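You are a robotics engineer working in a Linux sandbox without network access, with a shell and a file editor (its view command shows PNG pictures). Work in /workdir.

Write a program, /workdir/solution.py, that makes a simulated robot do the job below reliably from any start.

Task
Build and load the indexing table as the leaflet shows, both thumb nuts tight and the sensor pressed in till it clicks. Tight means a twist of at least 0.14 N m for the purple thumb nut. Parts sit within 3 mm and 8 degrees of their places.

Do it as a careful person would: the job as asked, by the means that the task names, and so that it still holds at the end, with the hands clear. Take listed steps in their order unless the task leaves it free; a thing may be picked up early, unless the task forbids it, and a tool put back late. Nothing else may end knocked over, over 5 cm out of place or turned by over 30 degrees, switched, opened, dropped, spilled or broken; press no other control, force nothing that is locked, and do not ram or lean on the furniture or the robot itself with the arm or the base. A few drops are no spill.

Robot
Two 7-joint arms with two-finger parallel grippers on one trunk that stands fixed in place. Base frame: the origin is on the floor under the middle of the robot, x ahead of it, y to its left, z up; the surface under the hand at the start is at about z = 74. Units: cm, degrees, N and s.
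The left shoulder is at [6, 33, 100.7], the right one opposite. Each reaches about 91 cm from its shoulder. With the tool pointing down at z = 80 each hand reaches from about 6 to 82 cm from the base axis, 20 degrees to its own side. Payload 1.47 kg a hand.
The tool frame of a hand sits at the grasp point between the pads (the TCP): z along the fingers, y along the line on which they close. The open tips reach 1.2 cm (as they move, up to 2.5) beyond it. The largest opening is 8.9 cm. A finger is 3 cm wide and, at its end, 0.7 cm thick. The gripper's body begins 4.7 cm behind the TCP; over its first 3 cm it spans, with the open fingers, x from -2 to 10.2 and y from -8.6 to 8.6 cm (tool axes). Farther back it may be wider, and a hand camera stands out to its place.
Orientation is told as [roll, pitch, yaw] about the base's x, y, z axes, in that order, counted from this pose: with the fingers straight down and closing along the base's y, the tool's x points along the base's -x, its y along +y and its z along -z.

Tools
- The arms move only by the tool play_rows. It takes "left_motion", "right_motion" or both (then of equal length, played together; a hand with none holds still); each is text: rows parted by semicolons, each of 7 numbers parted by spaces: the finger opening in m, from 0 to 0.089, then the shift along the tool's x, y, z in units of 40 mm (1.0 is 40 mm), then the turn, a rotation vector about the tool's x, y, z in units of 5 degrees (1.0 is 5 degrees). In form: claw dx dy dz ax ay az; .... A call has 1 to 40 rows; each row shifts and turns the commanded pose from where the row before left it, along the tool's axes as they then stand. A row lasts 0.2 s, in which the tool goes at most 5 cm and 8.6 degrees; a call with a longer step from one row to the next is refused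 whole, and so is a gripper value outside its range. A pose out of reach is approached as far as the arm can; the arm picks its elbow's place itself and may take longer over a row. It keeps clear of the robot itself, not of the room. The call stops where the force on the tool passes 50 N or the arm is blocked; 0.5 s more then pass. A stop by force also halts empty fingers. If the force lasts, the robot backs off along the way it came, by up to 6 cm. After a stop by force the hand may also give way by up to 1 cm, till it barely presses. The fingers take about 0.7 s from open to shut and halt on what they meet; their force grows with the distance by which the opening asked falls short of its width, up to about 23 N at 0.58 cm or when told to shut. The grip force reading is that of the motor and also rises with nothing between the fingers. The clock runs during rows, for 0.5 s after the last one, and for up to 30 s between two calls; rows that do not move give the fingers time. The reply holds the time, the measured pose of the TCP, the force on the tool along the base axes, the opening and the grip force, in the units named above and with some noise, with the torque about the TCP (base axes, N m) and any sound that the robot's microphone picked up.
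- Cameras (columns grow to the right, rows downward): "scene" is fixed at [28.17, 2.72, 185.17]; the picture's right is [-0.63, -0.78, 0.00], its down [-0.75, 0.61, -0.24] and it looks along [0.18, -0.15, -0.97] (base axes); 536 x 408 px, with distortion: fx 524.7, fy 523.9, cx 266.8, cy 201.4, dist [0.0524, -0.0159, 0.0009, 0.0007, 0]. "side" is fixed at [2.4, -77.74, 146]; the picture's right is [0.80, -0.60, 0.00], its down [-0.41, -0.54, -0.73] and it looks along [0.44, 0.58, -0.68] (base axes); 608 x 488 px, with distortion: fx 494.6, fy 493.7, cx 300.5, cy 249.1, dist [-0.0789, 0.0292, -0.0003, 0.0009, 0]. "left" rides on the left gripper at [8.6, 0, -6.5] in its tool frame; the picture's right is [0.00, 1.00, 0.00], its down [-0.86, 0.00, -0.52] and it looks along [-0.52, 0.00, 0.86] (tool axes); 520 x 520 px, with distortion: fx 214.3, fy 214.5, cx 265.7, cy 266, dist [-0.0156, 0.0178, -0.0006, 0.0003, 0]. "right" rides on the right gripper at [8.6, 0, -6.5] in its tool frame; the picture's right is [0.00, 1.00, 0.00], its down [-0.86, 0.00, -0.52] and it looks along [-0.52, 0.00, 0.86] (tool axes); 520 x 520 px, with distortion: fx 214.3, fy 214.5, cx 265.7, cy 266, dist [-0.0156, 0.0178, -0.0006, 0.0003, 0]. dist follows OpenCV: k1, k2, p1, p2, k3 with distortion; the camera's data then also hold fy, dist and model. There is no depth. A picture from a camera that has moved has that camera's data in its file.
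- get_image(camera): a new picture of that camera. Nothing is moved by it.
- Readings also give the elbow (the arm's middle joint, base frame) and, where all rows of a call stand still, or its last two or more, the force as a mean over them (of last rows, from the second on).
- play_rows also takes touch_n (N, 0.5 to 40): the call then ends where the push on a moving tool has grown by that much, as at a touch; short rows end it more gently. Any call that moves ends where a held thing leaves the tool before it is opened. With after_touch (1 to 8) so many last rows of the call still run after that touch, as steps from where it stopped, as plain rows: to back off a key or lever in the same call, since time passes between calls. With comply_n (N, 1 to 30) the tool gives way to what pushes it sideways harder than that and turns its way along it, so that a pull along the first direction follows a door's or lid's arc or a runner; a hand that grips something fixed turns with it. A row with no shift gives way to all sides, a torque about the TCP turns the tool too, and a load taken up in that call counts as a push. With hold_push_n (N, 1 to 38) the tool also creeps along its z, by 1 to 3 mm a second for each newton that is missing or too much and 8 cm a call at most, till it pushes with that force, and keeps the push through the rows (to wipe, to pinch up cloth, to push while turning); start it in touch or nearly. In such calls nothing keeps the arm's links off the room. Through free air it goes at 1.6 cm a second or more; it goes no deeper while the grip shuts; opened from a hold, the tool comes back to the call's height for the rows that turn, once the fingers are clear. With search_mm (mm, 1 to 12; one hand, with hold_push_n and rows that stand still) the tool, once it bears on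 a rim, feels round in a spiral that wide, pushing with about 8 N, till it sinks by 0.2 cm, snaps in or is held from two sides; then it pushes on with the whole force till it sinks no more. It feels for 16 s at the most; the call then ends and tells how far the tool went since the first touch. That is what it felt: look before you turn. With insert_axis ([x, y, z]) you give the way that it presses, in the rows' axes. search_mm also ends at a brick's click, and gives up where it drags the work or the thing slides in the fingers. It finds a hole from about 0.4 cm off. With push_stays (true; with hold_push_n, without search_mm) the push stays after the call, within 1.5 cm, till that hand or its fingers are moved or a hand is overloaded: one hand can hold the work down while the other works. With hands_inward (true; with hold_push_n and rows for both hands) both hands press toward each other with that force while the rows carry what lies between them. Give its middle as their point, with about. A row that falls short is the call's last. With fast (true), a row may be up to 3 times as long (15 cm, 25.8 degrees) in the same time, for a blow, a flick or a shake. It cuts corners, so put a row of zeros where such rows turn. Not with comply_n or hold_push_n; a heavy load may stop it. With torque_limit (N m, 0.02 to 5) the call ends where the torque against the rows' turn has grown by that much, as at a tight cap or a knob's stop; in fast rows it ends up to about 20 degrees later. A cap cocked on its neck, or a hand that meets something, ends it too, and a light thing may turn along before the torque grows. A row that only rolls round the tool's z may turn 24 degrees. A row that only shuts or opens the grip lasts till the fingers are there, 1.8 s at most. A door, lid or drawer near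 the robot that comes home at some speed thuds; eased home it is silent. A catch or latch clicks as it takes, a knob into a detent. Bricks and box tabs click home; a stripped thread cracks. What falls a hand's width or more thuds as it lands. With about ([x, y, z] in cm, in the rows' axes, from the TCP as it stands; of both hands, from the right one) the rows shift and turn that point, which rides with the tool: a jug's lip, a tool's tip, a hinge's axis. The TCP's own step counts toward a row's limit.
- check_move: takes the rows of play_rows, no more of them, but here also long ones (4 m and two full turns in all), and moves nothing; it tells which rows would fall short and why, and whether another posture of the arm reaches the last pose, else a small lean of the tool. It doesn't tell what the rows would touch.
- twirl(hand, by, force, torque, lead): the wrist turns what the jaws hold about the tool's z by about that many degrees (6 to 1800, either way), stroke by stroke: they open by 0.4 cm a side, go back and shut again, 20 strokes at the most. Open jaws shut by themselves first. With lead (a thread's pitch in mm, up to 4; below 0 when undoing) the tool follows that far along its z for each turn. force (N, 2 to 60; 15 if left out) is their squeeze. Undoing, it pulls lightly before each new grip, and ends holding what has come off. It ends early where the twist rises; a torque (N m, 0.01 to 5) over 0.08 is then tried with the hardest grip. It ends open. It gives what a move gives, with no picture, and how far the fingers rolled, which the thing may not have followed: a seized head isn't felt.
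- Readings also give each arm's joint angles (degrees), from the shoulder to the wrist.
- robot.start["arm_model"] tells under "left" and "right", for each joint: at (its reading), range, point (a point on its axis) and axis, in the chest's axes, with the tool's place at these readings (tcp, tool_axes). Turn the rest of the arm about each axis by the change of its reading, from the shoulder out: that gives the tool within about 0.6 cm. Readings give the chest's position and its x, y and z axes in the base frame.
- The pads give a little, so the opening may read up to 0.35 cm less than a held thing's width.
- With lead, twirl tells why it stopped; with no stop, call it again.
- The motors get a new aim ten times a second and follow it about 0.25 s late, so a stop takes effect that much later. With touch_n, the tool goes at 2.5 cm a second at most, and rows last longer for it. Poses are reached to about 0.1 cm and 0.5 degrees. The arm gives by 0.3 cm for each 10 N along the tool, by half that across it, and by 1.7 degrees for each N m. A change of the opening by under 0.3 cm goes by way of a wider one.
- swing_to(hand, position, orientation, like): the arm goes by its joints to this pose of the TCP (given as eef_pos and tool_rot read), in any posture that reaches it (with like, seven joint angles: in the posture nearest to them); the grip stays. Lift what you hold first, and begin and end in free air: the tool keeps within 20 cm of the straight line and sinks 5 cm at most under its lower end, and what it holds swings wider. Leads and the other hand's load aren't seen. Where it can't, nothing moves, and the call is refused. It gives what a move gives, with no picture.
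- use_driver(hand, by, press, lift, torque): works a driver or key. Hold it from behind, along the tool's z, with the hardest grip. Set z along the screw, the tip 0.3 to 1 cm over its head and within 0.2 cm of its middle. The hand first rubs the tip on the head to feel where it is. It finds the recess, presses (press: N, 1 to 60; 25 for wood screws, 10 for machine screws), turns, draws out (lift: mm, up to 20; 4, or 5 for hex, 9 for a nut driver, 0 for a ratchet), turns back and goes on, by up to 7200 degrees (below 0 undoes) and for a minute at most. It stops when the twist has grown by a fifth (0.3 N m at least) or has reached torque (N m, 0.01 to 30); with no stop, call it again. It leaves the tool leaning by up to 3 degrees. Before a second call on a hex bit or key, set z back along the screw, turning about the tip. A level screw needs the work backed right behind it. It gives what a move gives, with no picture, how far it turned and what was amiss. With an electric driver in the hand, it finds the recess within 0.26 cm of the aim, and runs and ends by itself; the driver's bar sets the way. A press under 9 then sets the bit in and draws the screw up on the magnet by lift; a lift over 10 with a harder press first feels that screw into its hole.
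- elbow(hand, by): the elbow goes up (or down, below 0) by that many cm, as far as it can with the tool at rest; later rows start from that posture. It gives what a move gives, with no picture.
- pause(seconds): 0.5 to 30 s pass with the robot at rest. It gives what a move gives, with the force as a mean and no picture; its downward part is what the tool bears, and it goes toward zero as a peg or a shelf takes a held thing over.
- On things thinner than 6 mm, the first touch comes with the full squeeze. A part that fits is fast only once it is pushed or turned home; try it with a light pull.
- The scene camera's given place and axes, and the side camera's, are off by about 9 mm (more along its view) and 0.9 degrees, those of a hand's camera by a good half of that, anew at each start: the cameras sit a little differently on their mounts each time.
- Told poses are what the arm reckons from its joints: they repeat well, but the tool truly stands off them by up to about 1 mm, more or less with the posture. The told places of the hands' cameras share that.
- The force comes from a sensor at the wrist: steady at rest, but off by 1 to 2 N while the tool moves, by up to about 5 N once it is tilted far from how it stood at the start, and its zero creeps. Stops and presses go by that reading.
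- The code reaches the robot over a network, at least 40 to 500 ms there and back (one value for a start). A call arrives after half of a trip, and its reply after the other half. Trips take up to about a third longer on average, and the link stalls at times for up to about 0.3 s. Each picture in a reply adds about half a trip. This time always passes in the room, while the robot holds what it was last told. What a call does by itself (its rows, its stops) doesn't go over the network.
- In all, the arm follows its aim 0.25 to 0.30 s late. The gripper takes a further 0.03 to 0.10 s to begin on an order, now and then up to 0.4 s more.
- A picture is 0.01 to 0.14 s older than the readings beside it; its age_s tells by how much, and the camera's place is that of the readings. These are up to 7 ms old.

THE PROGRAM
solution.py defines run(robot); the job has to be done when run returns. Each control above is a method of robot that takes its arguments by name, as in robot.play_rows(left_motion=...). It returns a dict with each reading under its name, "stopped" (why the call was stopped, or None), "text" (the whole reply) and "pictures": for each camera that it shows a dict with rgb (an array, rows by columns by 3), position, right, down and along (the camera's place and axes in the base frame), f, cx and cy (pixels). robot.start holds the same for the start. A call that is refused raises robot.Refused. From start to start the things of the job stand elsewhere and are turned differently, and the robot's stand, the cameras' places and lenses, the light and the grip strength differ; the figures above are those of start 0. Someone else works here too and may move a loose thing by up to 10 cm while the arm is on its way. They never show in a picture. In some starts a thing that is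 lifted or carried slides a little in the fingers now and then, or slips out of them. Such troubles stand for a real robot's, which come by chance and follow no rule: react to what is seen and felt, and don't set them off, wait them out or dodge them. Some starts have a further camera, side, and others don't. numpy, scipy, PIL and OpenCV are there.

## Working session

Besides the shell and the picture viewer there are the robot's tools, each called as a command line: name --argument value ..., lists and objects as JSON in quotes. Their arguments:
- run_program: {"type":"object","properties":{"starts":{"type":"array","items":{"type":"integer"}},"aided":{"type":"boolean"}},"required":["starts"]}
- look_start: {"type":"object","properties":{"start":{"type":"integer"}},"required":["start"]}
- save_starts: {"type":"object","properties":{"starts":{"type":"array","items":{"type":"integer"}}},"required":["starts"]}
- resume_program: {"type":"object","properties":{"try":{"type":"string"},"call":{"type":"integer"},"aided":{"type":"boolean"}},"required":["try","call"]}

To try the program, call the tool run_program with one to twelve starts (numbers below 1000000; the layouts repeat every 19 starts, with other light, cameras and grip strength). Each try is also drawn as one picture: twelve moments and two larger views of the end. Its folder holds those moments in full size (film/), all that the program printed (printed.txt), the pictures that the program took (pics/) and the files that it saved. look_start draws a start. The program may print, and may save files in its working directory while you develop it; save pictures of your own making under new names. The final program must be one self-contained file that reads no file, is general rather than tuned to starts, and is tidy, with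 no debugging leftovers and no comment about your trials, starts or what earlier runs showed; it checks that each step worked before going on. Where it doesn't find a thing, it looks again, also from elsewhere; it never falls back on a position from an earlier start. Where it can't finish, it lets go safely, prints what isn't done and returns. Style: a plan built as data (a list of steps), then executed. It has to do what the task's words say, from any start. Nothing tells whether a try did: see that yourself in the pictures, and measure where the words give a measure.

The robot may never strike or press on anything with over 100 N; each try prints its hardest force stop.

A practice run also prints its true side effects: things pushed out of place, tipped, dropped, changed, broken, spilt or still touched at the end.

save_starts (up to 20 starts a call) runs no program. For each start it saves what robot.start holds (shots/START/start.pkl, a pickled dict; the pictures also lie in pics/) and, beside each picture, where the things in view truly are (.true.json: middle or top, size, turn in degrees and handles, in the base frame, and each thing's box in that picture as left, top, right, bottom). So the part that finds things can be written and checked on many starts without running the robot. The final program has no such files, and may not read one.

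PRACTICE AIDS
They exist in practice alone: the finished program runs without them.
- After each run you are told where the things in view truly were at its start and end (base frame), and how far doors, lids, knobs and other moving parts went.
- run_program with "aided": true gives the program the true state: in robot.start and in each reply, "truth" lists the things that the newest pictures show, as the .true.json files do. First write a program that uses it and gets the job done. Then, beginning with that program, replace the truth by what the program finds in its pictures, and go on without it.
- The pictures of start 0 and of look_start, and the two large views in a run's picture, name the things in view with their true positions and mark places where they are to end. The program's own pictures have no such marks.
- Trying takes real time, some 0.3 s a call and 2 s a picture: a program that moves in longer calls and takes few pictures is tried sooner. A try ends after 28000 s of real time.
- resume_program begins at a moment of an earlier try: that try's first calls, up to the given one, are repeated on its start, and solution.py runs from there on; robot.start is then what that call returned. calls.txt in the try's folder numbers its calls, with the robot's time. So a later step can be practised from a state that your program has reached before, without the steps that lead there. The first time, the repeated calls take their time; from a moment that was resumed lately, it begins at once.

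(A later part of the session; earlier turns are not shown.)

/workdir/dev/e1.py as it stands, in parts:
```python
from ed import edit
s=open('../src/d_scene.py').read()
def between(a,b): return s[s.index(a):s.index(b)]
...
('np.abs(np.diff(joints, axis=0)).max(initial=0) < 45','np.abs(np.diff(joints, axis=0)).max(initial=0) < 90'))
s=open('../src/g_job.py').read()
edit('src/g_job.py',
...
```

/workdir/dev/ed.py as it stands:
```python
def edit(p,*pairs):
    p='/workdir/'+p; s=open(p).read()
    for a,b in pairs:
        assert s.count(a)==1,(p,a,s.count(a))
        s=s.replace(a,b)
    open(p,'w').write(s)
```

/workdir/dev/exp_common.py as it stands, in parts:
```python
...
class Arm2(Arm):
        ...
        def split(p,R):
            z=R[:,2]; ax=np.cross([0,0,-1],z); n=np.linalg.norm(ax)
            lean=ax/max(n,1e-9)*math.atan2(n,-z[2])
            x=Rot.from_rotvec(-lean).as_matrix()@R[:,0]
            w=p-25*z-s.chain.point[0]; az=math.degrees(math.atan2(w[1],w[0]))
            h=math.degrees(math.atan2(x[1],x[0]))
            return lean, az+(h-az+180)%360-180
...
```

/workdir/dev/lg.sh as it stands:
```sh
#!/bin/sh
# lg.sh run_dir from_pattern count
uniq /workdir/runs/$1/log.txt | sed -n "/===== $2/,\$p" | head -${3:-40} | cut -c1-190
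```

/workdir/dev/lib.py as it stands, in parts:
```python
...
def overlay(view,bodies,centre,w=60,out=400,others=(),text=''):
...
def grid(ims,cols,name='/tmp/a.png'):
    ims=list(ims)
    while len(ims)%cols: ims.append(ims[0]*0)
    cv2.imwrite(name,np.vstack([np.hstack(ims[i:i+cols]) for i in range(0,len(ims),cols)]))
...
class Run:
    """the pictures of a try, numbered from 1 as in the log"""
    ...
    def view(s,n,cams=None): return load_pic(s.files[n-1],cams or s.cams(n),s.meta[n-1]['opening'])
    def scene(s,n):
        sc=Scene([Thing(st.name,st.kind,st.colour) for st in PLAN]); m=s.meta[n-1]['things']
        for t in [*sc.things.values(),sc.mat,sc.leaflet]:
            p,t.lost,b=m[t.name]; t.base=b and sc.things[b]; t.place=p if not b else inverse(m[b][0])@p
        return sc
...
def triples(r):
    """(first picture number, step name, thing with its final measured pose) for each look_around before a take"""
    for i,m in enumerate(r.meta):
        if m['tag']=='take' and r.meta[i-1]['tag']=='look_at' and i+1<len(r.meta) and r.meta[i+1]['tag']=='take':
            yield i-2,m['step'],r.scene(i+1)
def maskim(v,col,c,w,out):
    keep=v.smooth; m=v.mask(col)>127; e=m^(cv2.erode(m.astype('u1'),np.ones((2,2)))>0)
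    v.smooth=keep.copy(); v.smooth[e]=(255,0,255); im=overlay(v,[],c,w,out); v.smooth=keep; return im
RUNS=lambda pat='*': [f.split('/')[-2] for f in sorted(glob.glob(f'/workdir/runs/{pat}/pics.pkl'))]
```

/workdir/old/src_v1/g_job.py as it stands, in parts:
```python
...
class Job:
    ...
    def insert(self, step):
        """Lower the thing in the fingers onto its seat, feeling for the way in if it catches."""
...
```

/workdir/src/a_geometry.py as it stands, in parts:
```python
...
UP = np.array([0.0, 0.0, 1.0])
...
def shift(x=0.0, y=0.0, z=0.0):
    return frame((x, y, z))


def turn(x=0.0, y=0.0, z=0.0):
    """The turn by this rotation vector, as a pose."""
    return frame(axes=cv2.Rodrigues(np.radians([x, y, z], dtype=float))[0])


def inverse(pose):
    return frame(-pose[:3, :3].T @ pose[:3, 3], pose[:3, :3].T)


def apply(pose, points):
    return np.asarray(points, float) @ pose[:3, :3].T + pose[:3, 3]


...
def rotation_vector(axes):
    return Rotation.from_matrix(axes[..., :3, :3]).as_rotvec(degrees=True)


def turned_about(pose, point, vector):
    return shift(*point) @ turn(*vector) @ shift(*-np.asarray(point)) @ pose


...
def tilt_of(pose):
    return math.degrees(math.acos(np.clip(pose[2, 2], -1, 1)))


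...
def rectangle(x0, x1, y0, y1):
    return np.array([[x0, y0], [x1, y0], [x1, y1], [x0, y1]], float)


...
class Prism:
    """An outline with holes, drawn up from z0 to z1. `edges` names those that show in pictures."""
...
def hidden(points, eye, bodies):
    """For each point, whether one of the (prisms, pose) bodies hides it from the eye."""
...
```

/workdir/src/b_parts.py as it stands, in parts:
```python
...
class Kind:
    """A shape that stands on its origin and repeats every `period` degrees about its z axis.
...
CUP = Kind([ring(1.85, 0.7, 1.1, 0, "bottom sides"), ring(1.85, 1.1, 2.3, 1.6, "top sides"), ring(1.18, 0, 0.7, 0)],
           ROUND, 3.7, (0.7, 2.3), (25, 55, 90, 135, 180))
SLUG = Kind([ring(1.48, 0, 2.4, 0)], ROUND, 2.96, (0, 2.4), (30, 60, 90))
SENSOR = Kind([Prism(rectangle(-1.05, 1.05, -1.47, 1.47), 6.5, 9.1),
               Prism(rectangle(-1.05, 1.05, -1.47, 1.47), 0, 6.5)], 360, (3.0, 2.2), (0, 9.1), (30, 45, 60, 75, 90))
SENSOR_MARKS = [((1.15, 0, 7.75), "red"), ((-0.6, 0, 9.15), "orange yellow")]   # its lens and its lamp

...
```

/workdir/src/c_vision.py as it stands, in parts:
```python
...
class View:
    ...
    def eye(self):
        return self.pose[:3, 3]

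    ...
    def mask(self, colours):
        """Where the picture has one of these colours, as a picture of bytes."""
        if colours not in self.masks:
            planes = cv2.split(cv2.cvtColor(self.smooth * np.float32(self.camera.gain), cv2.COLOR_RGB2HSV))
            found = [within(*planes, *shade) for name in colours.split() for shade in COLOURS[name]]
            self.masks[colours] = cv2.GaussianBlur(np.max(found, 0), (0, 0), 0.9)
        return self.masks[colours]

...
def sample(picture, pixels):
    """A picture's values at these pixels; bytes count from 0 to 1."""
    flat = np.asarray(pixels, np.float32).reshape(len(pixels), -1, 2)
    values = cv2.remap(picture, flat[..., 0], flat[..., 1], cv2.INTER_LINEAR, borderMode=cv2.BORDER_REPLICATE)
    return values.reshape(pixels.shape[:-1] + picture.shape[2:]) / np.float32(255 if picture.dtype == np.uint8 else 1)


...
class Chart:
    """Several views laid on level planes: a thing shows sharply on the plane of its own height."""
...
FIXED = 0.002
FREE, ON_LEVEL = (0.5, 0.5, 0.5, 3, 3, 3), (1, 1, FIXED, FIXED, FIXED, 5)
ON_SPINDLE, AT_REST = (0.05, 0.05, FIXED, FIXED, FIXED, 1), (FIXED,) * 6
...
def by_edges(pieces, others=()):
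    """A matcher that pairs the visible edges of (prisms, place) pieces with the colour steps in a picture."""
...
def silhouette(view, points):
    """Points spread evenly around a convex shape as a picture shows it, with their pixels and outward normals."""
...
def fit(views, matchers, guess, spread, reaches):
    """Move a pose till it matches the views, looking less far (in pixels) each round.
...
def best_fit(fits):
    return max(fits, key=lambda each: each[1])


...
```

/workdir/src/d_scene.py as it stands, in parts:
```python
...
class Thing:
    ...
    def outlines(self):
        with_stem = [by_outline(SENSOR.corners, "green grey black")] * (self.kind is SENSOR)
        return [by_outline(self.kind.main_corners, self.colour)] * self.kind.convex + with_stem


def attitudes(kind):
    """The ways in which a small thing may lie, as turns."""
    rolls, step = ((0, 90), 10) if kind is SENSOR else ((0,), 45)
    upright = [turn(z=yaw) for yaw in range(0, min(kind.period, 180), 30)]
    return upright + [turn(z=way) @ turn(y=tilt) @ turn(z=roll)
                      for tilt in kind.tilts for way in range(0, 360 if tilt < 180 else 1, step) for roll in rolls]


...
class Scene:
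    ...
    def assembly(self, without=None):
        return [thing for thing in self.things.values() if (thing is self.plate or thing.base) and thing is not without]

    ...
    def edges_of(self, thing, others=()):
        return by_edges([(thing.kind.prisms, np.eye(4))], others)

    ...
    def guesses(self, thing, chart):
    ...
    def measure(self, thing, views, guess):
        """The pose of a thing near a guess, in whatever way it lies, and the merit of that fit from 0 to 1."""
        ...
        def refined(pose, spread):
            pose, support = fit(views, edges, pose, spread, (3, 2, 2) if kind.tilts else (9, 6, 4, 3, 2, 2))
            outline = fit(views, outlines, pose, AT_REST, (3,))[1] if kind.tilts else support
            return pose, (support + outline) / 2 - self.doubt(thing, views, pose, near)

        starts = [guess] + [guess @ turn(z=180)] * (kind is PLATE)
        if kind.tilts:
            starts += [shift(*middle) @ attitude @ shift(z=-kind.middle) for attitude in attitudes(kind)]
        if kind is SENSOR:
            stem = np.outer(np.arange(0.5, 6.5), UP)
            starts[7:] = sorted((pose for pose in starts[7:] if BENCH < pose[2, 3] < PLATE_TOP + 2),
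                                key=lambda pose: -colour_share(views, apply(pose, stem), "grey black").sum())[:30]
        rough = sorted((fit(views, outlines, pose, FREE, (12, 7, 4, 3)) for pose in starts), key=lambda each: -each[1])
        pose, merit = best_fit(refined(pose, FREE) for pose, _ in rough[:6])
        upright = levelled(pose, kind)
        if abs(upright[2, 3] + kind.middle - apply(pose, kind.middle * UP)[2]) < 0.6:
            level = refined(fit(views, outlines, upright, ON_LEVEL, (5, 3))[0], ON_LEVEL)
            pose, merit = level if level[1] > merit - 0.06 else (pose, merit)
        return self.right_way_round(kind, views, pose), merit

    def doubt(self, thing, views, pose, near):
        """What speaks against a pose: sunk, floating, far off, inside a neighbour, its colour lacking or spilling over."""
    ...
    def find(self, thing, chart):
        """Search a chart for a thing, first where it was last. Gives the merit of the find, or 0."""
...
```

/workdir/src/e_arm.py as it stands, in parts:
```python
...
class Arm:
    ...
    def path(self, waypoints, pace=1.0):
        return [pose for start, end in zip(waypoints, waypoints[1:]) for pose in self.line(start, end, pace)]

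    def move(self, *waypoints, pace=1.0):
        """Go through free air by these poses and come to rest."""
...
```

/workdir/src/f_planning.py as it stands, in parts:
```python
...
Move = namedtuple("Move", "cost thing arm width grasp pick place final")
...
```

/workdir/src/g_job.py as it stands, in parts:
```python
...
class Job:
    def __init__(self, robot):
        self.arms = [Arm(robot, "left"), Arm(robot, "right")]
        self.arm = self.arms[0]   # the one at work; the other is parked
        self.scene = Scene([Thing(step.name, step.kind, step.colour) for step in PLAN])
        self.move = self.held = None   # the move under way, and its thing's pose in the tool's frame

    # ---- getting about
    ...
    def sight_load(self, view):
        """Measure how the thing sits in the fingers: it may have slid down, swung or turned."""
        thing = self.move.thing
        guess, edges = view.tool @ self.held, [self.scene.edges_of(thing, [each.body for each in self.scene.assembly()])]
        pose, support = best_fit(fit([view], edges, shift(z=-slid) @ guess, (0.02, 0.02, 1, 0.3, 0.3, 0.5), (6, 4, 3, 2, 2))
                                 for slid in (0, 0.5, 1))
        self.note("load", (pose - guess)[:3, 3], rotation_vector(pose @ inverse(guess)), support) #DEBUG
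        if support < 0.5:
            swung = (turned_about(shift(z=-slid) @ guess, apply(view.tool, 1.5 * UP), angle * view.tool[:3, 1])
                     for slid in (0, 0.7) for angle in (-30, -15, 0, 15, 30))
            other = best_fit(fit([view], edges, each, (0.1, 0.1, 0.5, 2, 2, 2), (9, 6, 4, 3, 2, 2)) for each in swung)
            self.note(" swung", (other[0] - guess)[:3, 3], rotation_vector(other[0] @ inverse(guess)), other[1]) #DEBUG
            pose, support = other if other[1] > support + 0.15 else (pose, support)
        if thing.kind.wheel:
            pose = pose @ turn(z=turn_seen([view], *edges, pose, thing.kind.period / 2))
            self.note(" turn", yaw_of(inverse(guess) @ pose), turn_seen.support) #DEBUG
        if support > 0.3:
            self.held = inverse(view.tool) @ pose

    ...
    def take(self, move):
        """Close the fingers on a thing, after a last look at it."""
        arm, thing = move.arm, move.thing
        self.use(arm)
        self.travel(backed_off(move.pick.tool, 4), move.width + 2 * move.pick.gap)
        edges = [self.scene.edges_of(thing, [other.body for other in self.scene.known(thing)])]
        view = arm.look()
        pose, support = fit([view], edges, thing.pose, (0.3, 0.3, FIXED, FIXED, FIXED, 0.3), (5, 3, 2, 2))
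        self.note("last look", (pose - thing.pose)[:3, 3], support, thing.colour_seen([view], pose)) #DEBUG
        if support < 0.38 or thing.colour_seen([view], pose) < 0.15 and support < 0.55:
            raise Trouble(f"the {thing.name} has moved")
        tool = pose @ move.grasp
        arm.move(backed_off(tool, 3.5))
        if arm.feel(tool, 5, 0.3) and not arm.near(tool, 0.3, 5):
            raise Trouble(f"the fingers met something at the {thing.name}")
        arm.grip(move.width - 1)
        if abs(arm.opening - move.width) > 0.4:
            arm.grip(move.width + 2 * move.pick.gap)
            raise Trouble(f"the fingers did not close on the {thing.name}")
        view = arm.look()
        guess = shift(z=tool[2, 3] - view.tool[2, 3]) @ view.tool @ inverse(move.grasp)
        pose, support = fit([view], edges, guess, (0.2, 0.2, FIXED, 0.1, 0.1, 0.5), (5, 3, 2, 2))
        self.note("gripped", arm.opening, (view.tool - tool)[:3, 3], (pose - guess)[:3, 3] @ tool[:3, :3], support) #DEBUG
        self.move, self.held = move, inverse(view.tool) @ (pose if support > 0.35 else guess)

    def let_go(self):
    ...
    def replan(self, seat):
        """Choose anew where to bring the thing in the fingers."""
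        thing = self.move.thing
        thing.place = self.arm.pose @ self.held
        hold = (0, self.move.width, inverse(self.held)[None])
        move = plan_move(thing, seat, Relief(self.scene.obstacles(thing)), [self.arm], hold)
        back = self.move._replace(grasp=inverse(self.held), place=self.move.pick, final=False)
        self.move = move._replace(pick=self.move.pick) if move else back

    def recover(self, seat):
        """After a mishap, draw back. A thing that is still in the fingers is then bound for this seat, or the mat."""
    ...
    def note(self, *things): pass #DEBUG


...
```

View /tmp/a.png

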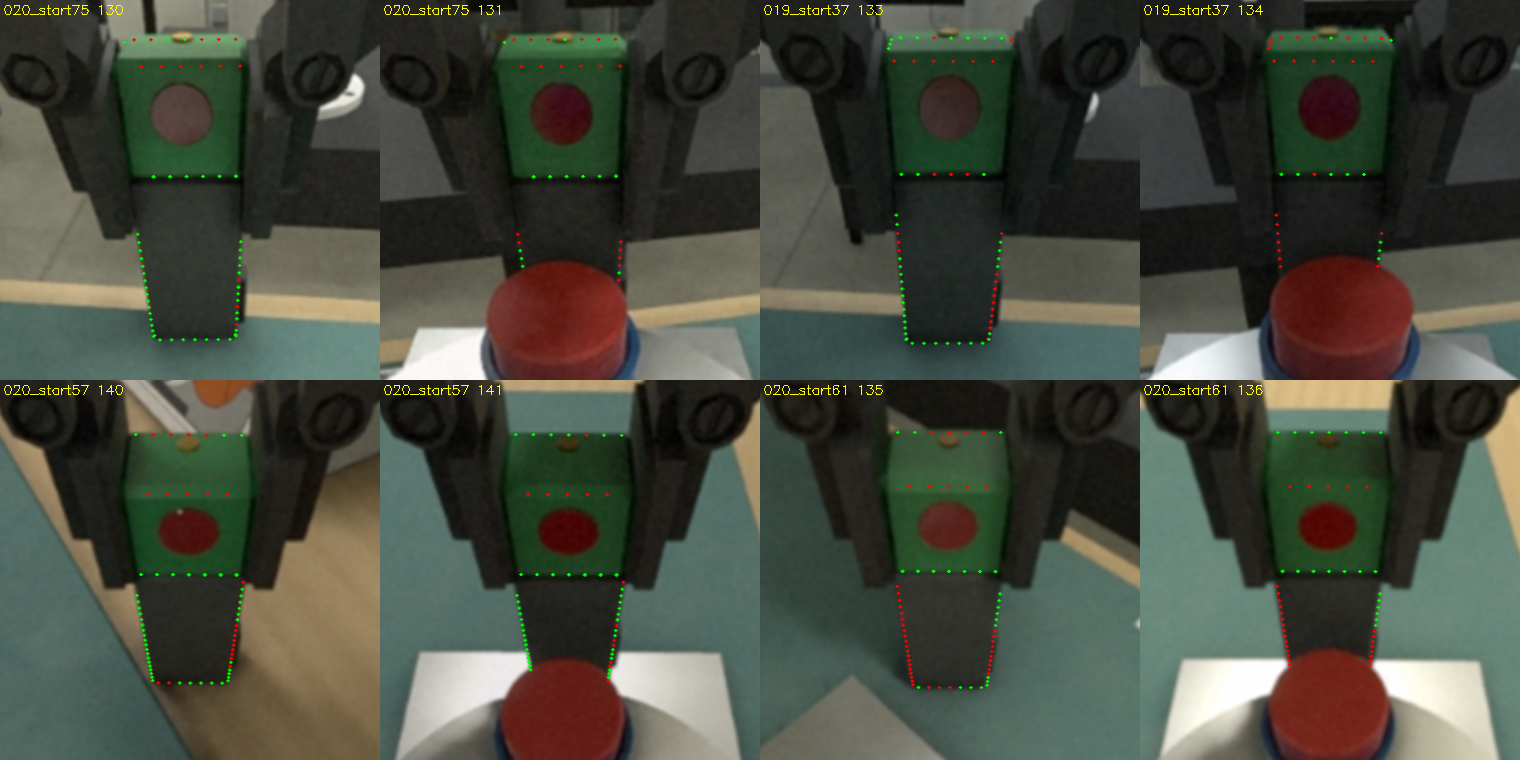

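```bash
cd /workdir; grep -B2 "swung in the fingers" runs/*/log.txt | cut -c1-170; echo; grep -h " load " runs/0{15,17,18,19,20}*/log.txt | wc -l; grep " load " runs/0{15,17,18,19,20}*/log.txt | python -c "
import sys,re
for l in sys.stdin:
    n=[float(x) for x in re.findall(r'-?\d+\.\d*',l.split('load')[1])]
    if abs(n[2])>.25 or max(map(abs,n[3:6]))>1.5 or n[6]<.4: print(l.strip()[:150])
"
```

```text
runs/019_start37/log.txt-[1353 p134]   drive wheel -0.1 0.0
runs/019_start37/log.txt-[1353 p134]   table plate -0.63 0.5
runs/019_start37/log.txt:[1353 p134] TROUBLE the sensor has swung in the fingers [ 14.2   6.4  25.8 125.4  10.   59.1  43.6]
--
runs/020_start60/log.txt-[1377 p116] load [0.   0.   0.34] [-0.03  0.06  0.  ] 0.39
runs/020_start60/log.txt-[1377 p116]  swung [-0.02  0.96  0.41] [32.79 -1.67 -0.2 ] 0.61
runs/020_start60/log.txt:[1377 p116] TROUBLE a part has swung in the fingers [ 38.3  34.3 -19.2  86.5  12.4  61.2 107.5]
--
runs/020_start75/log.txt-[1360 p131] load [-0.   -0.01  0.13] [ 0.09 -0.08 -0.03] 0.38
runs/020_start75/log.txt-[1360 p131]  swung [ 3.23 -0.53  0.39] [ -5.27 -25.45  -0.46] 0.81
runs/020_start75/log.txt:[1360 p131] TROUBLE a part has swung in the fingers [-18.9  10.9  60.4 125.9   2.7  57.9  49.6]
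runs/020_start75/log.txt-[1374 p132] load [-0.   -0.    0.03] [ 0.01 -0.11 -0.02] 0.4
runs/020_start75/log.txt-[1374 p132]  swung [-1.47  0.79  0.36] [ 6.15  9.56 -0.26] 0.59
runs/020_start75/log.txt:[1374 p132] TROUBLE a part has swung in the fingers [ 2.5 46.9 50.  93.6  6.5 63.2 71.6]
runs/020_start75/log.txt-[1397 p133] load [-0.    0.   -0.01] [-0.02 -0.01 -0.03] 0.48
runs/020_start75/log.txt-[1397 p133]  swung [ 1.46 -0.05  0.53] [ -0.62 -15.3    0.67] 0.81
runs/020_start75/log.txt:[1397 p133] TROUBLE a part has swung in the fingers [ 14.1  32.3  57.6 113.5 -69.4  58.5 -70.7]

718
runs/017_start20/log.txt:[366 p48] load [ 0.   -0.04 -0.07] [ 0.19  0.09 -2.64] 0.74
runs/017_start31/log.txt:[413 p52] load [-0.03  0.    0.01] [ 0.46 -0.08  2.45] 0.85
runs/018_start27/log.txt:[1991 p242] load [-0.01  0.   -0.38] [-0.03 -0.04 -0.  ] 0.7
runs/018_start48/log.txt:[518 p66] load [ 0.04  0.03 -0.04] [-0.14 -0.07 -3.43] 0.76
runs/018_start48/log.txt:[1698 p170] load [ 0.   -0.   -0.33] [ 0.05 -0.06 -0.  ] 0.75
runs/019_start28/log.txt:[444 p53] load [ 0.01 -0.03 -0.48] [0.04 0.09 0.1 ] 0.8
runs/019_start37/log.txt:[1353 p134] load [0.   0.   0.17] [-0.04 -0.06 -0.02] 0.39
runs/019_start46/log.txt:[331 p36] load [-0.01 -0.01 -0.02] [ 0.16  0.   -1.66] 0.59
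runs/019_start46/log.txt:[502 p57] load [ 0.06  0.05 -0.49] [ 0.24 -0.19  0.09] 0.81
runs/019_start52/log.txt:[495 p54] load [ 0.02  0.01 -0.03] [ 0.16 -0.47  4.17] 0.77
runs/020_start58/log.txt:[430 p57] load [ 0.02 -0.02 -0.01] [ 0.14 -0.37  3.62] 0.72
runs/020_start59/log.txt:[296 p34] load [ 0.01 -0.   -0.62] [ 0.03 -0.05  1.93] 0.6
runs/020_start59/log.txt:[1354 p126] load [-0.   -0.   -0.42] [ 0.01  0.   -0.  ] 0.6
runs/020_start60/log.txt:[383 p42] load [0.02 0.05 0.03] [-0.13  0.04  3.37] 0.79
runs/020_start60/log.txt:[1192 p95] load [-0.01 -0.   -0.49] [ 0.05 -0.09 -0.17] 0.83
runs/020_start60/log.txt:[1377 p116] load [0.   0.   0.34] [-0.03  0.06  0.  ] 0.39
runs/020_start63/log.txt:[929 p91] load [-0.01  0.03  0.29] [-0.12 -0.06 -0.02] 0.9
runs/020_start63/log.txt:[1444 p144] load [ 0.   -0.   -0.01] [ 0.02  0.01 -0.  ] 0.39
runs/020_start66/log.txt:[315 p37] load [ 0.06 -0.03 -0.05] [ 0.08  0.47 -0.03] 0.39
runs/020_start72/log.txt:[836 p83] load [-0.03  0.01  0.31] [-0.06 -0.11  0.01] 0.87
runs/020_start75/log.txt:[1360 p131] load [-0.   -0.01  0.13] [ 0.09 -0.08 -0.03] 0.38
```

```bash
cd /workdir/dev; export OMP_NUM_THREADS=1 OPENBLAS_NUM_THREADS=1; ./lg.sh 020_start60 "cup by the drive" 22; cat > v4.py <<'E'
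from lib import *
ims=[]
for name,ns in [('020_start60',(115,116,117)),('020_start66',(36,37)),('020_start63',(142,143,144))]:
    r=Run(name)
    for k in ns:
        m=r.meta[ns[1]-1]; held=m['held']; kind=r.scene(k).things[m['load']].kind
        v=r.view(k); pose=v.tool@held
        ims.append(overlay(v,[(kind.prisms,pose)],apply(pose,kind.middle*UP),75,380,others=[t.body for t in r.scene(k).assembly()],text=f"{name} {k}"))
grid(ims,4)
E
python v4.py
```

```text
[1328 p110] ===== cup by the drive wheel 1573
[1342 p113] find cup by the drive wheel [0.83] [ 45.27 -21.37  76.1 ] 0.0 114.73 0.68
[1342 p113] move cup by the drive wheel right final 0.83 pitch 0 leans 0 0 gaps 0.9 0.9 lift -0.0 held [ 0.   -0.    3.42] 0.77
[1350 p114] last look [ 0.02 -0.01 -0.  ] 0.73 1.0
[1358 p115] gripped 3.69 [ 0.02  0.03 -0.02] [-0.12 -0.02  0.  ] 0.58
[1377 p116] load [0.   0.   0.34] [-0.03  0.06  0.  ] 0.39
[1377 p116]  swung [-0.02  0.96  0.41] [32.79 -1.67 -0.2 ] 0.61
[1377 p116] TROUBLE a part has swung in the fingers [ 38.3  34.3 -19.2  86.5  12.4  61.2 107.5]
[1390 p117] load [ 0.01  0.   -0.15] [-0.02  0.05  0.02] 0.59
[1413 p120] find cup by the drive wheel [0.79] [ 47.88 -41.31  76.1 ] 0.0 159.99 0.57
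[1413 p120] move cup by the drive wheel right final 0.83 pitch 0 leans 0 0 gaps 0.9 0.9 lift -0.0 held [ 0.   -0.    3.42] 0.8
[1422 p121] last look [-0.02 -0.01  0.  ] 0.72 1.0
[1429 p122] gripped 3.69 [-0.05  0.02  0.01] [0.05 0.02 0.  ] 0.68
[1444 p123] load [-0.01 -0.01 -0.01] [ 0.11 -0.09 -0.  ] 0.71
[1444 p123] plate [0.   0.05 0.  ] -89.85 0.53
[1444 p123]   drive wheel -0.21 0.0
[1444 p123]   table plate -1.22 0.64
[1447 p123]  miss [ 0.04 -0.02 -0.03] [ 0.22  0.2  -0.03]
[1447 p123]  at [0.   0.03 1.67] 0 
[1451 p123]  at [ 0.01 -0.01 -0.01] 0 
[1455 p124] plate [0.01 0.03 0.  ] -89.65 0.54
[1455 p124]   drive wheel -0.21 0.35
```

View /tmp/a.png

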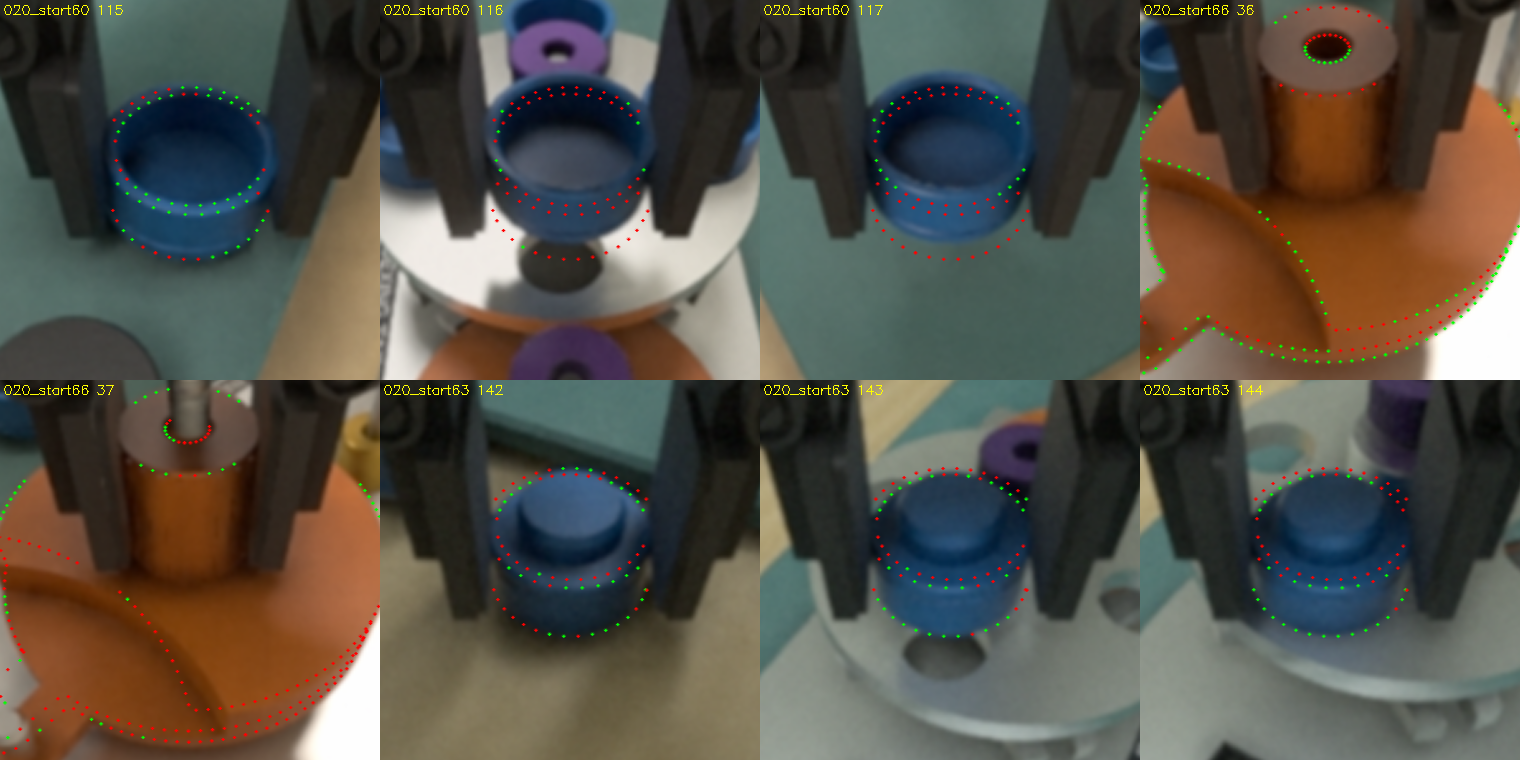

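```bash
cd /workdir/dev; export OMP_NUM_THREADS=1 OPENBLAS_NUM_THREADS=1; cat > t8.py <<'E'
from lib import *
rows={}
for name in RUNS('01[789]*')+RUNS('02*'):
    r=Run(name)
    for i,m in enumerate(r.meta):
        if m['tag']=='bring' and r.meta[i-1]['tag']=='take':
            th=r.scene(i+1).things[m['load']]; vs=[r.view(i),r.view(i+1)]; held=m['held']
            loop=silhouette(vs[0],apply(vs[0].tool@held,th.kind.main_corners))[1]
            px=np.concatenate([s*loop+(1-s)*loop.mean(0) for s in (.85,.92,1)])
            a,b=(sample(v.mask(th.colour),px) for v in vs)
            lost=np.maximum(a-b,0).sum()/max(a.sum(),1)
            nxt=r.meta[i+1]
            rows.setdefault(th.colour,[]).append((round(float(lost),2),name[-2:],i+1))
for c,l in rows.items():
    l.sort(reverse=True); print(c,len(l),np.percentile([x[0] for x in l],[50,75,90]),l[:8])
E
timeout 500 python t8.py; cat > t9.py <<'E'
from lib import *
for top,foot,hx in [(9.1,6.5,1.05),(9.15,6.5,1.05),(9.2,6.5,1.05),(9.25,6.5,1.05),(9.2,6.55,1.05),(9.2,6.6,1.1),(9.2,6.55,1.1),(9.15,6.5,1.0)]:
    pr=[Prism(rectangle(-hx,hx,-1.47,1.47),foot,top),Prism(rectangle(-hx,hx,-1.47,1.47),0,foot)]
    out={'take':[],'bring':[],'look':[]}
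    for name in RUNS('019*')+RUNS('02*'):
        r=Run(name)
        ns=[i+1 for i,m in enumerate(r.meta) if m['tag']=='bring' and m['load']=='sensor']
        if not ns: continue
        n=ns[0]; held=r.meta[n-1]['held']; sc=r.scene(n); e=[by_edges([(pr,np.eye(4))],[t.body for t in sc.assembly()])]
        for k,key in ((n-1,'take'),(n,'bring')):
            v=r.view(k); out[key].append(fit([v],e,v.tool@held,(.1,.1,FIXED,.1,.1,.3),(3,2,2))[1])
        out['look'].append(fit([r.view(n-2)],e,r.scene(n-2).things['sensor'].pose,(.1,.1,FIXED,.1,.1,.3),(3,2,2))[1])
    print(top,foot,hx,{k:(round(float(np.mean(v)),3),round(min(v),2)) for k,v in out.items()},flush=True)
E
timeout 300 python t9.py
```

```text
brass 65 [0.26 0.3  0.34] [(0.38, '27', 20), (0.38, '23', 20), (0.37, '63', 20), (0.37, '61', 27), (0.36, '72', 28), (0.35, '66', 28), (0.34, '59', 27), (0.34, '59', 20)]
orange 32 [0.1  0.14 0.18] [(0.25, '49', 36), (0.22, '33', 44), (0.18, '66', 35), (0.18, '58', 49), (0.17, '59', 34), (0.16, '57', 38), (0.16, '44', 34), (0.15, '72', 43)]
grey 64 [0.04 0.08 0.15] [(0.31, '52', 54), (0.3, '58', 57), (0.18, '33', 52), (0.17, '46', 57), (0.16, '49', 44), (0.15, '60', 42), (0.15, '28', 53), (0.14, '48', 66)]
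purple 64 [0.19 0.29 0.37] [(0.67, '49', 69), (0.66, '66', 71), (0.62, '61', 57), (0.62, '34', 81), (0.55, '52', 86), (0.53, '52', 75), (0.38, '60', 56), (0.35, '72', 89)]
blue 140 [0.07 0.11 0.15] [(0.49, '60', 116), (0.21, '58', 110), (0.19, '60', 108), (0.19, '58', 95), (0.19, '38', 83), (0.18, '46', 100), (0.18, '23', 96), (0.17, '72', 114)]
red 32 [0.08 0.11 0.15] [(0.19, '25', 122), (0.17, '72', 128), (0.15, '53', 135), (0.15, '28', 112), (0.15, '20', 117), (0.14, '48', 156), (0.14, '23', 125), (0.12, '31', 164)]
black 31 [0.12 0.14 0.17] [(0.25, '59', 126), (0.19, '53', 142), (0.18, '72', 135), (0.17, '57', 124), (0.17, '44', 136), (0.16, '32', 119), (0.15, '25', 129), (0.14, '66', 124)]
yellow 53 [0.12 0.22 0.36] [(0.53, '34', 230), (0.46, '34', 143), (0.43, '48', 170), (0.39, '27', 242), (0.39, '25', 136), (0.36, '55', 122), (0.36, '34', 241), (0.36, '31', 178)]
green 30 [0.1  0.17 0.19] [(0.34, '53', 159), (0.24, '33', 152), (0.2, '48', 181), (0.19, '72', 150), (0.19, '57', 141), (0.19, '52', 154), (0.18, '66', 141), (0.17, '38', 150)]
9.1 6.5 1.05 {'take': (0.604, 0.43), 'bring': (0.638, 0.38), 'look': (0.707, 0.54)}
9.15 6.5 1.05 {'take': (0.621, 0.46), 'bring': (0.644, 0.39), 'look': (0.696, 0.51)}
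9.2 6.5 1.05 {'take': (0.602, 0.43), 'bring': (0.623, 0.44), 'look': (0.681, 0.49)}
9.25 6.5 1.05 {'take': (0.585, 0.39), 'bring': (0.624, 0.47), 'look': (0.673, 0.48)}
9.2 6.55 1.05 {'take': (0.647, 0.48), 'bring': (0.653, 0.44), 'look': (0.696, 0.51)}
9.2 6.6 1.1 {'take': (0.634, 0.48), 'bring': (0.642, 0.46), 'look': (0.674, 0.49)}
9.2 6.55 1.1 {'take': (0.621, 0.45), 'bring': (0.625, 0.46), 'look': (0.669, 0.48)}
9.15 6.5 1.0 {'take': (0.59, 0.42), 'bring': (0.633, 0.37), 'look': (0.702, 0.55)}
```

```bash
cd /workdir && cp -r src old/src_v3 && python - <<'E'
import sys; sys.path.insert(0,'dev')
from ed import edit
edit('src/b_parts.py',('''SENSOR = Kind([Prism(rectangle(-1.05, 1.05, -1.47, 1.47), 6.5, 9.1),
               Prism(rectangle(-1.05, 1.05, -1.47, 1.47), 0, 6.5)], 360, (3.0, 2.2), (0, 9.1), (30, 45, 60, 75, 90))
SENSOR_MARKS = [((1.15, 0, 7.75), "red"), ((-0.6, 0, 9.15), "orange yellow")]''','''SENSOR = Kind([Prism(rectangle(-1.05, 1.05, -1.47, 1.47), *heights) for heights in ((6.55, 9.18), (0, 6.55))],
              360, (3.0, 2.2), (0, 9.1), (30, 45, 60, 75, 90))
SENSOR_MARKS = [((1.15, 0, 7.8), "red"), ((-0.6, 0, 9.2), "orange yellow")]'''))
edit('src/g_job.py',('''        thing = self.move.thing
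        guess, edges = view.tool @ self.held, [self.scene.edges_of(thing, [each.body for each in self.scene.assembly()])]
        pose, support = best_fit(fit([view], edges, shift(z=-slid) @ guess, (0.02, 0.02, 1, 0.3, 0.3, 0.5), (6, 4, 3, 2, 2))
                                 for slid in (0, 0.5, 1))
''','''        thing, guess = self.move.thing, view.tool @ self.held
        edges = [self.scene.edges_of(thing, [each.body for each in self.scene.assembly()])]
        slid = [shift(z=-down) @ guess for down in (0, 0.5, 1)] + [view.tool @ self.as_gripped]
        pose, support = best_fit(fit([view], edges, each, (0.02, 0.02, 1, 0.3, 0.3, 0.5), (6, 4, 3, 2, 2)) for each in slid)
'''),('''            swung = (turned_about(shift(z=-slid) @ guess, apply(view.tool, 1.5 * UP), angle * view.tool[:3, 1])
                     for slid in (0, 0.7) for angle in (-30, -15, 0, 15, 30))
            other = best_fit(fit([view], edges, each, (0.1, 0.1, 0.5, 2, 2, 2), (9, 6, 4, 3, 2, 2)) for each in swung)
            self.note(" swung", (other[0] - guess)[:3, 3], rotation_vector(other[0] @ inverse(guess)), other[1]) #DEBUG
            pose, support = other if other[1] > support + 0.15 else (pose, support)
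''','''            swung = (view.tool @ turned_about(shift(aside, 0, down) @ self.held, 1.5 * UP, (0, angle, 0))
                     for aside, down, angle in product((-0.5, 0, 0.5), (0, 0.7), (-20, 0, 20)))
            fits = (fit([view], edges, each, (0.3, 0.3, 0.5, 1, 1, 1), (6, 4, 3, 2, 2)) for each in swung)
            pose, support = best_fit([(pose, support), *((each, share - 0.15 - tilt_of(inverse(guess) @ each) / 150)
                                                         for each, share in fits)])
            self.note(" swung", (pose - guess)[:3, 3], rotation_vector(pose @ inverse(guess)), support) #DEBUG
'''),('''        self.move, self.held = move, inverse(view.tool) @ (pose if support > 0.35 else guess)
''','''        self.move = move
        self.held = self.as_gripped = inverse(view.tool) @ (pose if support > 0.35 else guess)
'''),('''        self.move = self.held = None   # the move under way, and its thing's pose in the tool's frame
''','''        self.move = None   # the move under way
        self.held = self.as_gripped = None   # its thing's pose in the tool's frame, now and at first
'''))
E
cd dev; export OMP_NUM_THREADS=1 OPENBLAS_NUM_THREADS=1; cat > t8.py <<'E'
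from lib import *
n=0
for name in RUNS('01[789]*')+RUNS('02*'):
    r=Run(name)
    for i,m in enumerate(r.meta):
        if m['tag']=='bring' and r.meta[i-1]['tag']=='take': g=m['held']
        if m['tag'] in('bring','set_down','work_in'):
            if r.meta[i-1]['tag']=='take': g=m['held']
            j=Job.__new__(Job); j.scene=r.scene(i+1); j.held=m['held']; j.as_gripped=g; j.move=Move(0,j.scene.things[m['load']],*[None]*6)
            notes=[]; j.note=lambda *a: notes.append(a); v=r.view(i+1); j.sight_load(v); n+=1
            if notes[0][-1]<.5 or tilt_of(inverse(m['held'])@j.held)>3:
                print(name,i+1,m['tag'],m['load'],round(notes[0][-1],2),'tool shift',(j.held-m['held'])[:3,3],'turn',rotation_vector(j.held@inverse(m['held'])),[round(x[-1],2) for x in notes[1:]],flush=True)
print(n)
E
timeout 550 python t8.py
```

```text
017_start20 132 bring black slug 0.48 tool shift [ 0.21 -0.   -0.17] turn [ 0.15  0.99 -0.  ] [0.48]
017_start22 92 work_in cup by the sensor 0.5 tool shift [0.   0.   0.02] turn [-0.01 -0.01  0.  ] [0.5]
018_start27 206 work_in cup by the drive wheel 0.47 tool shift [-0.   -0.01 -0.01] turn [-0.06  0.07  0.  ] [0.47]
018_start27 351 bring yellow slug 0.45 tool shift [0.21 0.04 0.01] turn [-0.22  1.33 -0.01] [0.56]
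018_start49 82 work_in cup by the sensor 0.49 tool shift [-0.   -0.   -0.01] turn [-0.03  0.11 -0.  ] [0.49]
019_start28 83 work_in cup by the sensor 0.43 tool shift [-0.01  0.01  0.2 ] turn [0.06 0.15 0.  ] [0.43]
019_start37 134 bring sensor 0.42 tool shift [ 0.31  0.07 -0.27] turn [-0.67 -0.02  0.41] [0.5]
020_start58 96 work_in cup by the sensor 0.48 tool shift [-0.   -0.    0.01] turn [-0.04 -0.01  0.  ] [0.48]
020_start60 116 bring cup by the drive wheel 0.39 tool shift [-0.49  0.04  0.07] turn [-0.56 -0.04  0.02] [0.57]
020_start63 143 bring cup by the sensor 0.4 tool shift [-0.   -0.   -0.04] turn [0.   0.03 0.  ] [0.4]
020_start63 144 work_in cup by the sensor 0.39 tool shift [-0.    0.    0.01] turn [-0.    0.03  0.  ] [0.39]
020_start63 145 set_down cup by the sensor 0.4 tool shift [-0.    0.01 -0.02] turn [0.04 0.   0.  ] [0.4]
020_start63 164 work_in cup by the sensor 0.48 tool shift [ 0.   -0.02 -0.01] turn [-0.09  0.02 -0.  ] [0.48]
020_start66 82 bring cup by the sensor 0.44 tool shift [-0.    0.01  0.15] turn [ 0.05  0.1  -0.  ] [0.44]
020_start75 131 bring sensor 0.39 tool shift [ 0.4  -0.17 -0.27] turn [0.01 0.62 0.07] [0.61]
020_start75 132 set_down sensor 0.63 tool shift [-3.07 -0.    1.19] turn [  0.9  -26.11  -0.61] []
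020_start75 133 set_down sensor 0.73 tool shift [-1.56 -0.05  0.38] turn [  0.43 -14.79  -0.68] []
651
```

```bash
cd /workdir && python - <<'E'
import sys; sys.path.insert(0,'dev')
from ed import edit
edit('src/g_job.py',('''        edges = [self.scene.edges_of(thing, [each.body for each in self.scene.assembly()])]
        slid =''','''        around = [each.body for each in self.scene.assembly()]
        edges = [self.scene.edges_of(thing, around)]
        slid ='''),('''        if support < 0.5:
            swung''','''        if support < 0.5 and not hidden(guess[None, :3, 3], view.eye, around)[0]:
            swung'''))
E
cd dev; export OMP_NUM_THREADS=1 OPENBLAS_NUM_THREADS=1; cat > t10.py <<'E'
from lib import *
r=Run('020_start63'); ims=[]
true=shift(32.75,-60.19,75.47)@turn(y=180)@shift(z=-CUP.middle)
for g in [(111,112,113),(114,115,116),(117,118,119),(120,121,122)]:
    vs=[r.view(n) for n in g]; sc=r.scene(g[-1]); t=sc.things['cup by the sensor']; t.lost=True
    chart=Chart(vs,np.repeat([32.75,-60.19],2)+19*np.array([-1,1,-1,1]))
    guess=min(islice(sc.guesses(t,chart),4),key=lambda p:np.linalg.norm(p[:2,3]-true[:2,3])); mid=apply(guess,CUP.middle*UP)
    print(g,'guess',mid,'->',*(lambda p,m:(apply(p,CUP.middle*UP),round(tilt_of(p)),round(m,2)))(*sc.measure(t,vs,guess)))
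    starts=[guess]+[shift(*mid)@a@shift(z=-CUP.middle) for a in attitudes(CUP)]
    rough=sorted(((*fit(vs,t.outlines(),p,FREE,(12,7,4,3)),tilt_of(p)) for p in starts),key=lambda e:-e[1])
    e=[sc.edges_of(t)]
    print('  ',[(round(s0),round(tilt_of(p)),round(s,2),round(fit(vs,e,p,FREE,(3,2,2))[1],2)) for i,(p,s,s0) in enumerate(rough) if i<6 or s0>170])
    p,s=fit(vs,e,true,FREE,(3,2,2)); print('   true',round(s,2),round(fit(vs,t.outlines(),p,AT_REST,(3,))[1],2),sc.doubt(t,vs,p,[]))
    ims+=[maskim(v,'blue',true[:3,3],40,260) for v in vs]
grid(ims,6)
E
python t10.py
```

```text
(111, 112, 113) guess [ 32.65 -60.29  75.  ] -> [ 32.74 -60.26  74.9 ] 0 0.48
   [(25, 27, 0.84, 0.56), (25, 25, 0.84, 0.51), (25, 31, 0.83, 0.55), (25, 29, 0.83, 0.54), (135, 137, 0.83, 0.45), (135, 140, 0.82, 0.47), (180, 177, 0.75, 0.68)]
   true 0.69 0.74 0.0
(114, 115, 116) guess [ 32.65 -60.29  75.  ] -> [ 32.88 -60.15  74.9 ] 0 0.48
   [(25, 24, 0.85, 0.54), (135, 139, 0.84, 0.47), (25, 30, 0.83, 0.54), (25, 27, 0.81, 0.54), (25, 28, 0.81, 0.54), (25, 23, 0.81, 0.52), (180, 175, 0.78, 0.66)]
   true 0.67 0.76 0.0
(117, 118, 119) guess [ 32.65 -60.29  75.  ] -> [ 32.75 -60.19  75.47] 179 0.72
   [(135, 137, 0.79, 0.47), (135, 139, 0.77, 0.51), (25, 29, 0.77, 0.56), (25, 24, 0.76, 0.46), (180, 173, 0.76, 0.75), (135, 133, 0.75, 0.49)]
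   true 0.76 0.69 0.0
(120, 121, 122) guess [ 32.65 -60.29  75.  ] -> [ 32.7  -60.27  74.9 ] 0 0.47
   [(25, 25, 0.85, 0.52), (25, 25, 0.83, 0.51), (135, 138, 0.82, 0.41), (25, 29, 0.82, 0.48), (135, 138, 0.82, 0.41), (25, 29, 0.82, 0.49), (180, 178, 0.72, 0.68)]
   true 0.68 0.73 0.0
```

View /tmp/a.png

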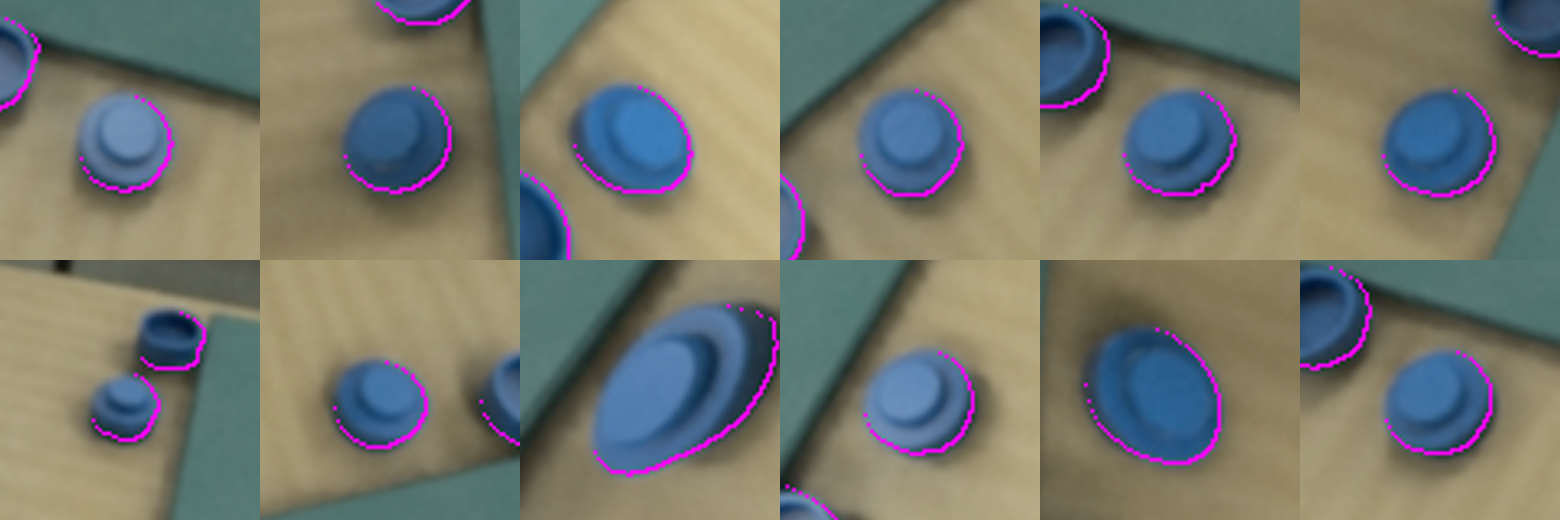

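```bash
cd /workdir && python - <<'E'
import sys; sys.path.insert(0,'dev')
from ed import edit
edit('src/d_scene.py',('''        pose, merit = best_fit(refined(pose, FREE) for pose, _ in rough[:6])
''','''        tilts = [round(tilt_of(pose) / 45) for pose, _ in rough]
        pose, merit = best_fit(refined(pose, FREE) for rank, (pose, _) in enumerate(rough)
                               if rank < 6 or tilts[rank] not in tilts[:rank])
'''))
E
cd dev; export OMP_NUM_THREADS=1 OPENBLAS_NUM_THREADS=1; cat > t11.py <<'E'
from lib import *
n=0; low=[]
for name in (RUNS('01[789]*')+RUNS('02*'))[int(sys.argv[1])::2]:
    r=Run(name)
    for i,step,sc in triples(r):
        t=sc.things[step]; was=t.pose; vs=[r.view(k) for k in (i,i+1,i+2)]
        if not t.kind.tilts or t.lost: continue
        mid=t.middle; t.lost=True
        m=sc.find(t,Chart(vs,np.repeat(mid[:2],2)+4*np.array([-1,1,-1,1]))); n+=1
        if not m: print(name,i,step,'NO',flush=True); continue
        d=np.linalg.norm(t.middle-mid); a=tilt_of(inverse(was)@t.pose)
        if d>.25 or a>8 or m<.55: print(name,i,step,round(m,2),'d',round(d,2),'tilt was',round(tilt_of(was)),'now',round(tilt_of(t.pose)),flush=True)
print(n)
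E
(timeout 560 python t11.py 0 >/tmp/o0 2>&1 & timeout 560 python t11.py 1 >/tmp/o1 2>&1; wait); cat /tmp/o0 /tmp/o1
```

```text
018_start27 258 yellow slug 0.54 d 0.32 tilt was 5 now 19
018_start27 280 yellow slug 0.5 d 0.37 tilt was 3 now 19
018_start27 302 yellow slug 0.56 d 0.21 tilt was 5 now 17
018_start27 313 yellow slug 0.6 d 0.2 tilt was 4 now 15
018_start27 324 yellow slug 0.5 d 0.34 tilt was 3 now 19
018_start27 335 yellow slug 0.55 d 0.31 tilt was 4 now 19
018_start34 159 yellow slug 0.59 d 0.11 tilt was 7 now 16
018_start34 170 yellow slug 0.57 d 0.1 tilt was 7 now 16
018_start34 181 yellow slug 0.54 d 0.1 tilt was 7 now 14
018_start34 203 yellow slug 0.52 d 0.29 tilt was 5 now 27
018_start34 214 yellow slug 0.54 d 0.13 tilt was 6 now 15
018_start34 225 yellow slug 0.5 d 0.28 tilt was 3 now 20
018_start34 236 yellow slug 0.51 d 0.26 tilt was 5 now 20
018_start34 258 yellow slug 0.5 d 0.01 tilt was 3 now 4
018_start36 131 sensor 0.48 d 0.34 tilt was 90 now 90
020_start63 138 cup by the sensor NO
255
017_start31 78 nut on the short spindle 0.72 d 0.31 tilt was 78 now 88
218
```

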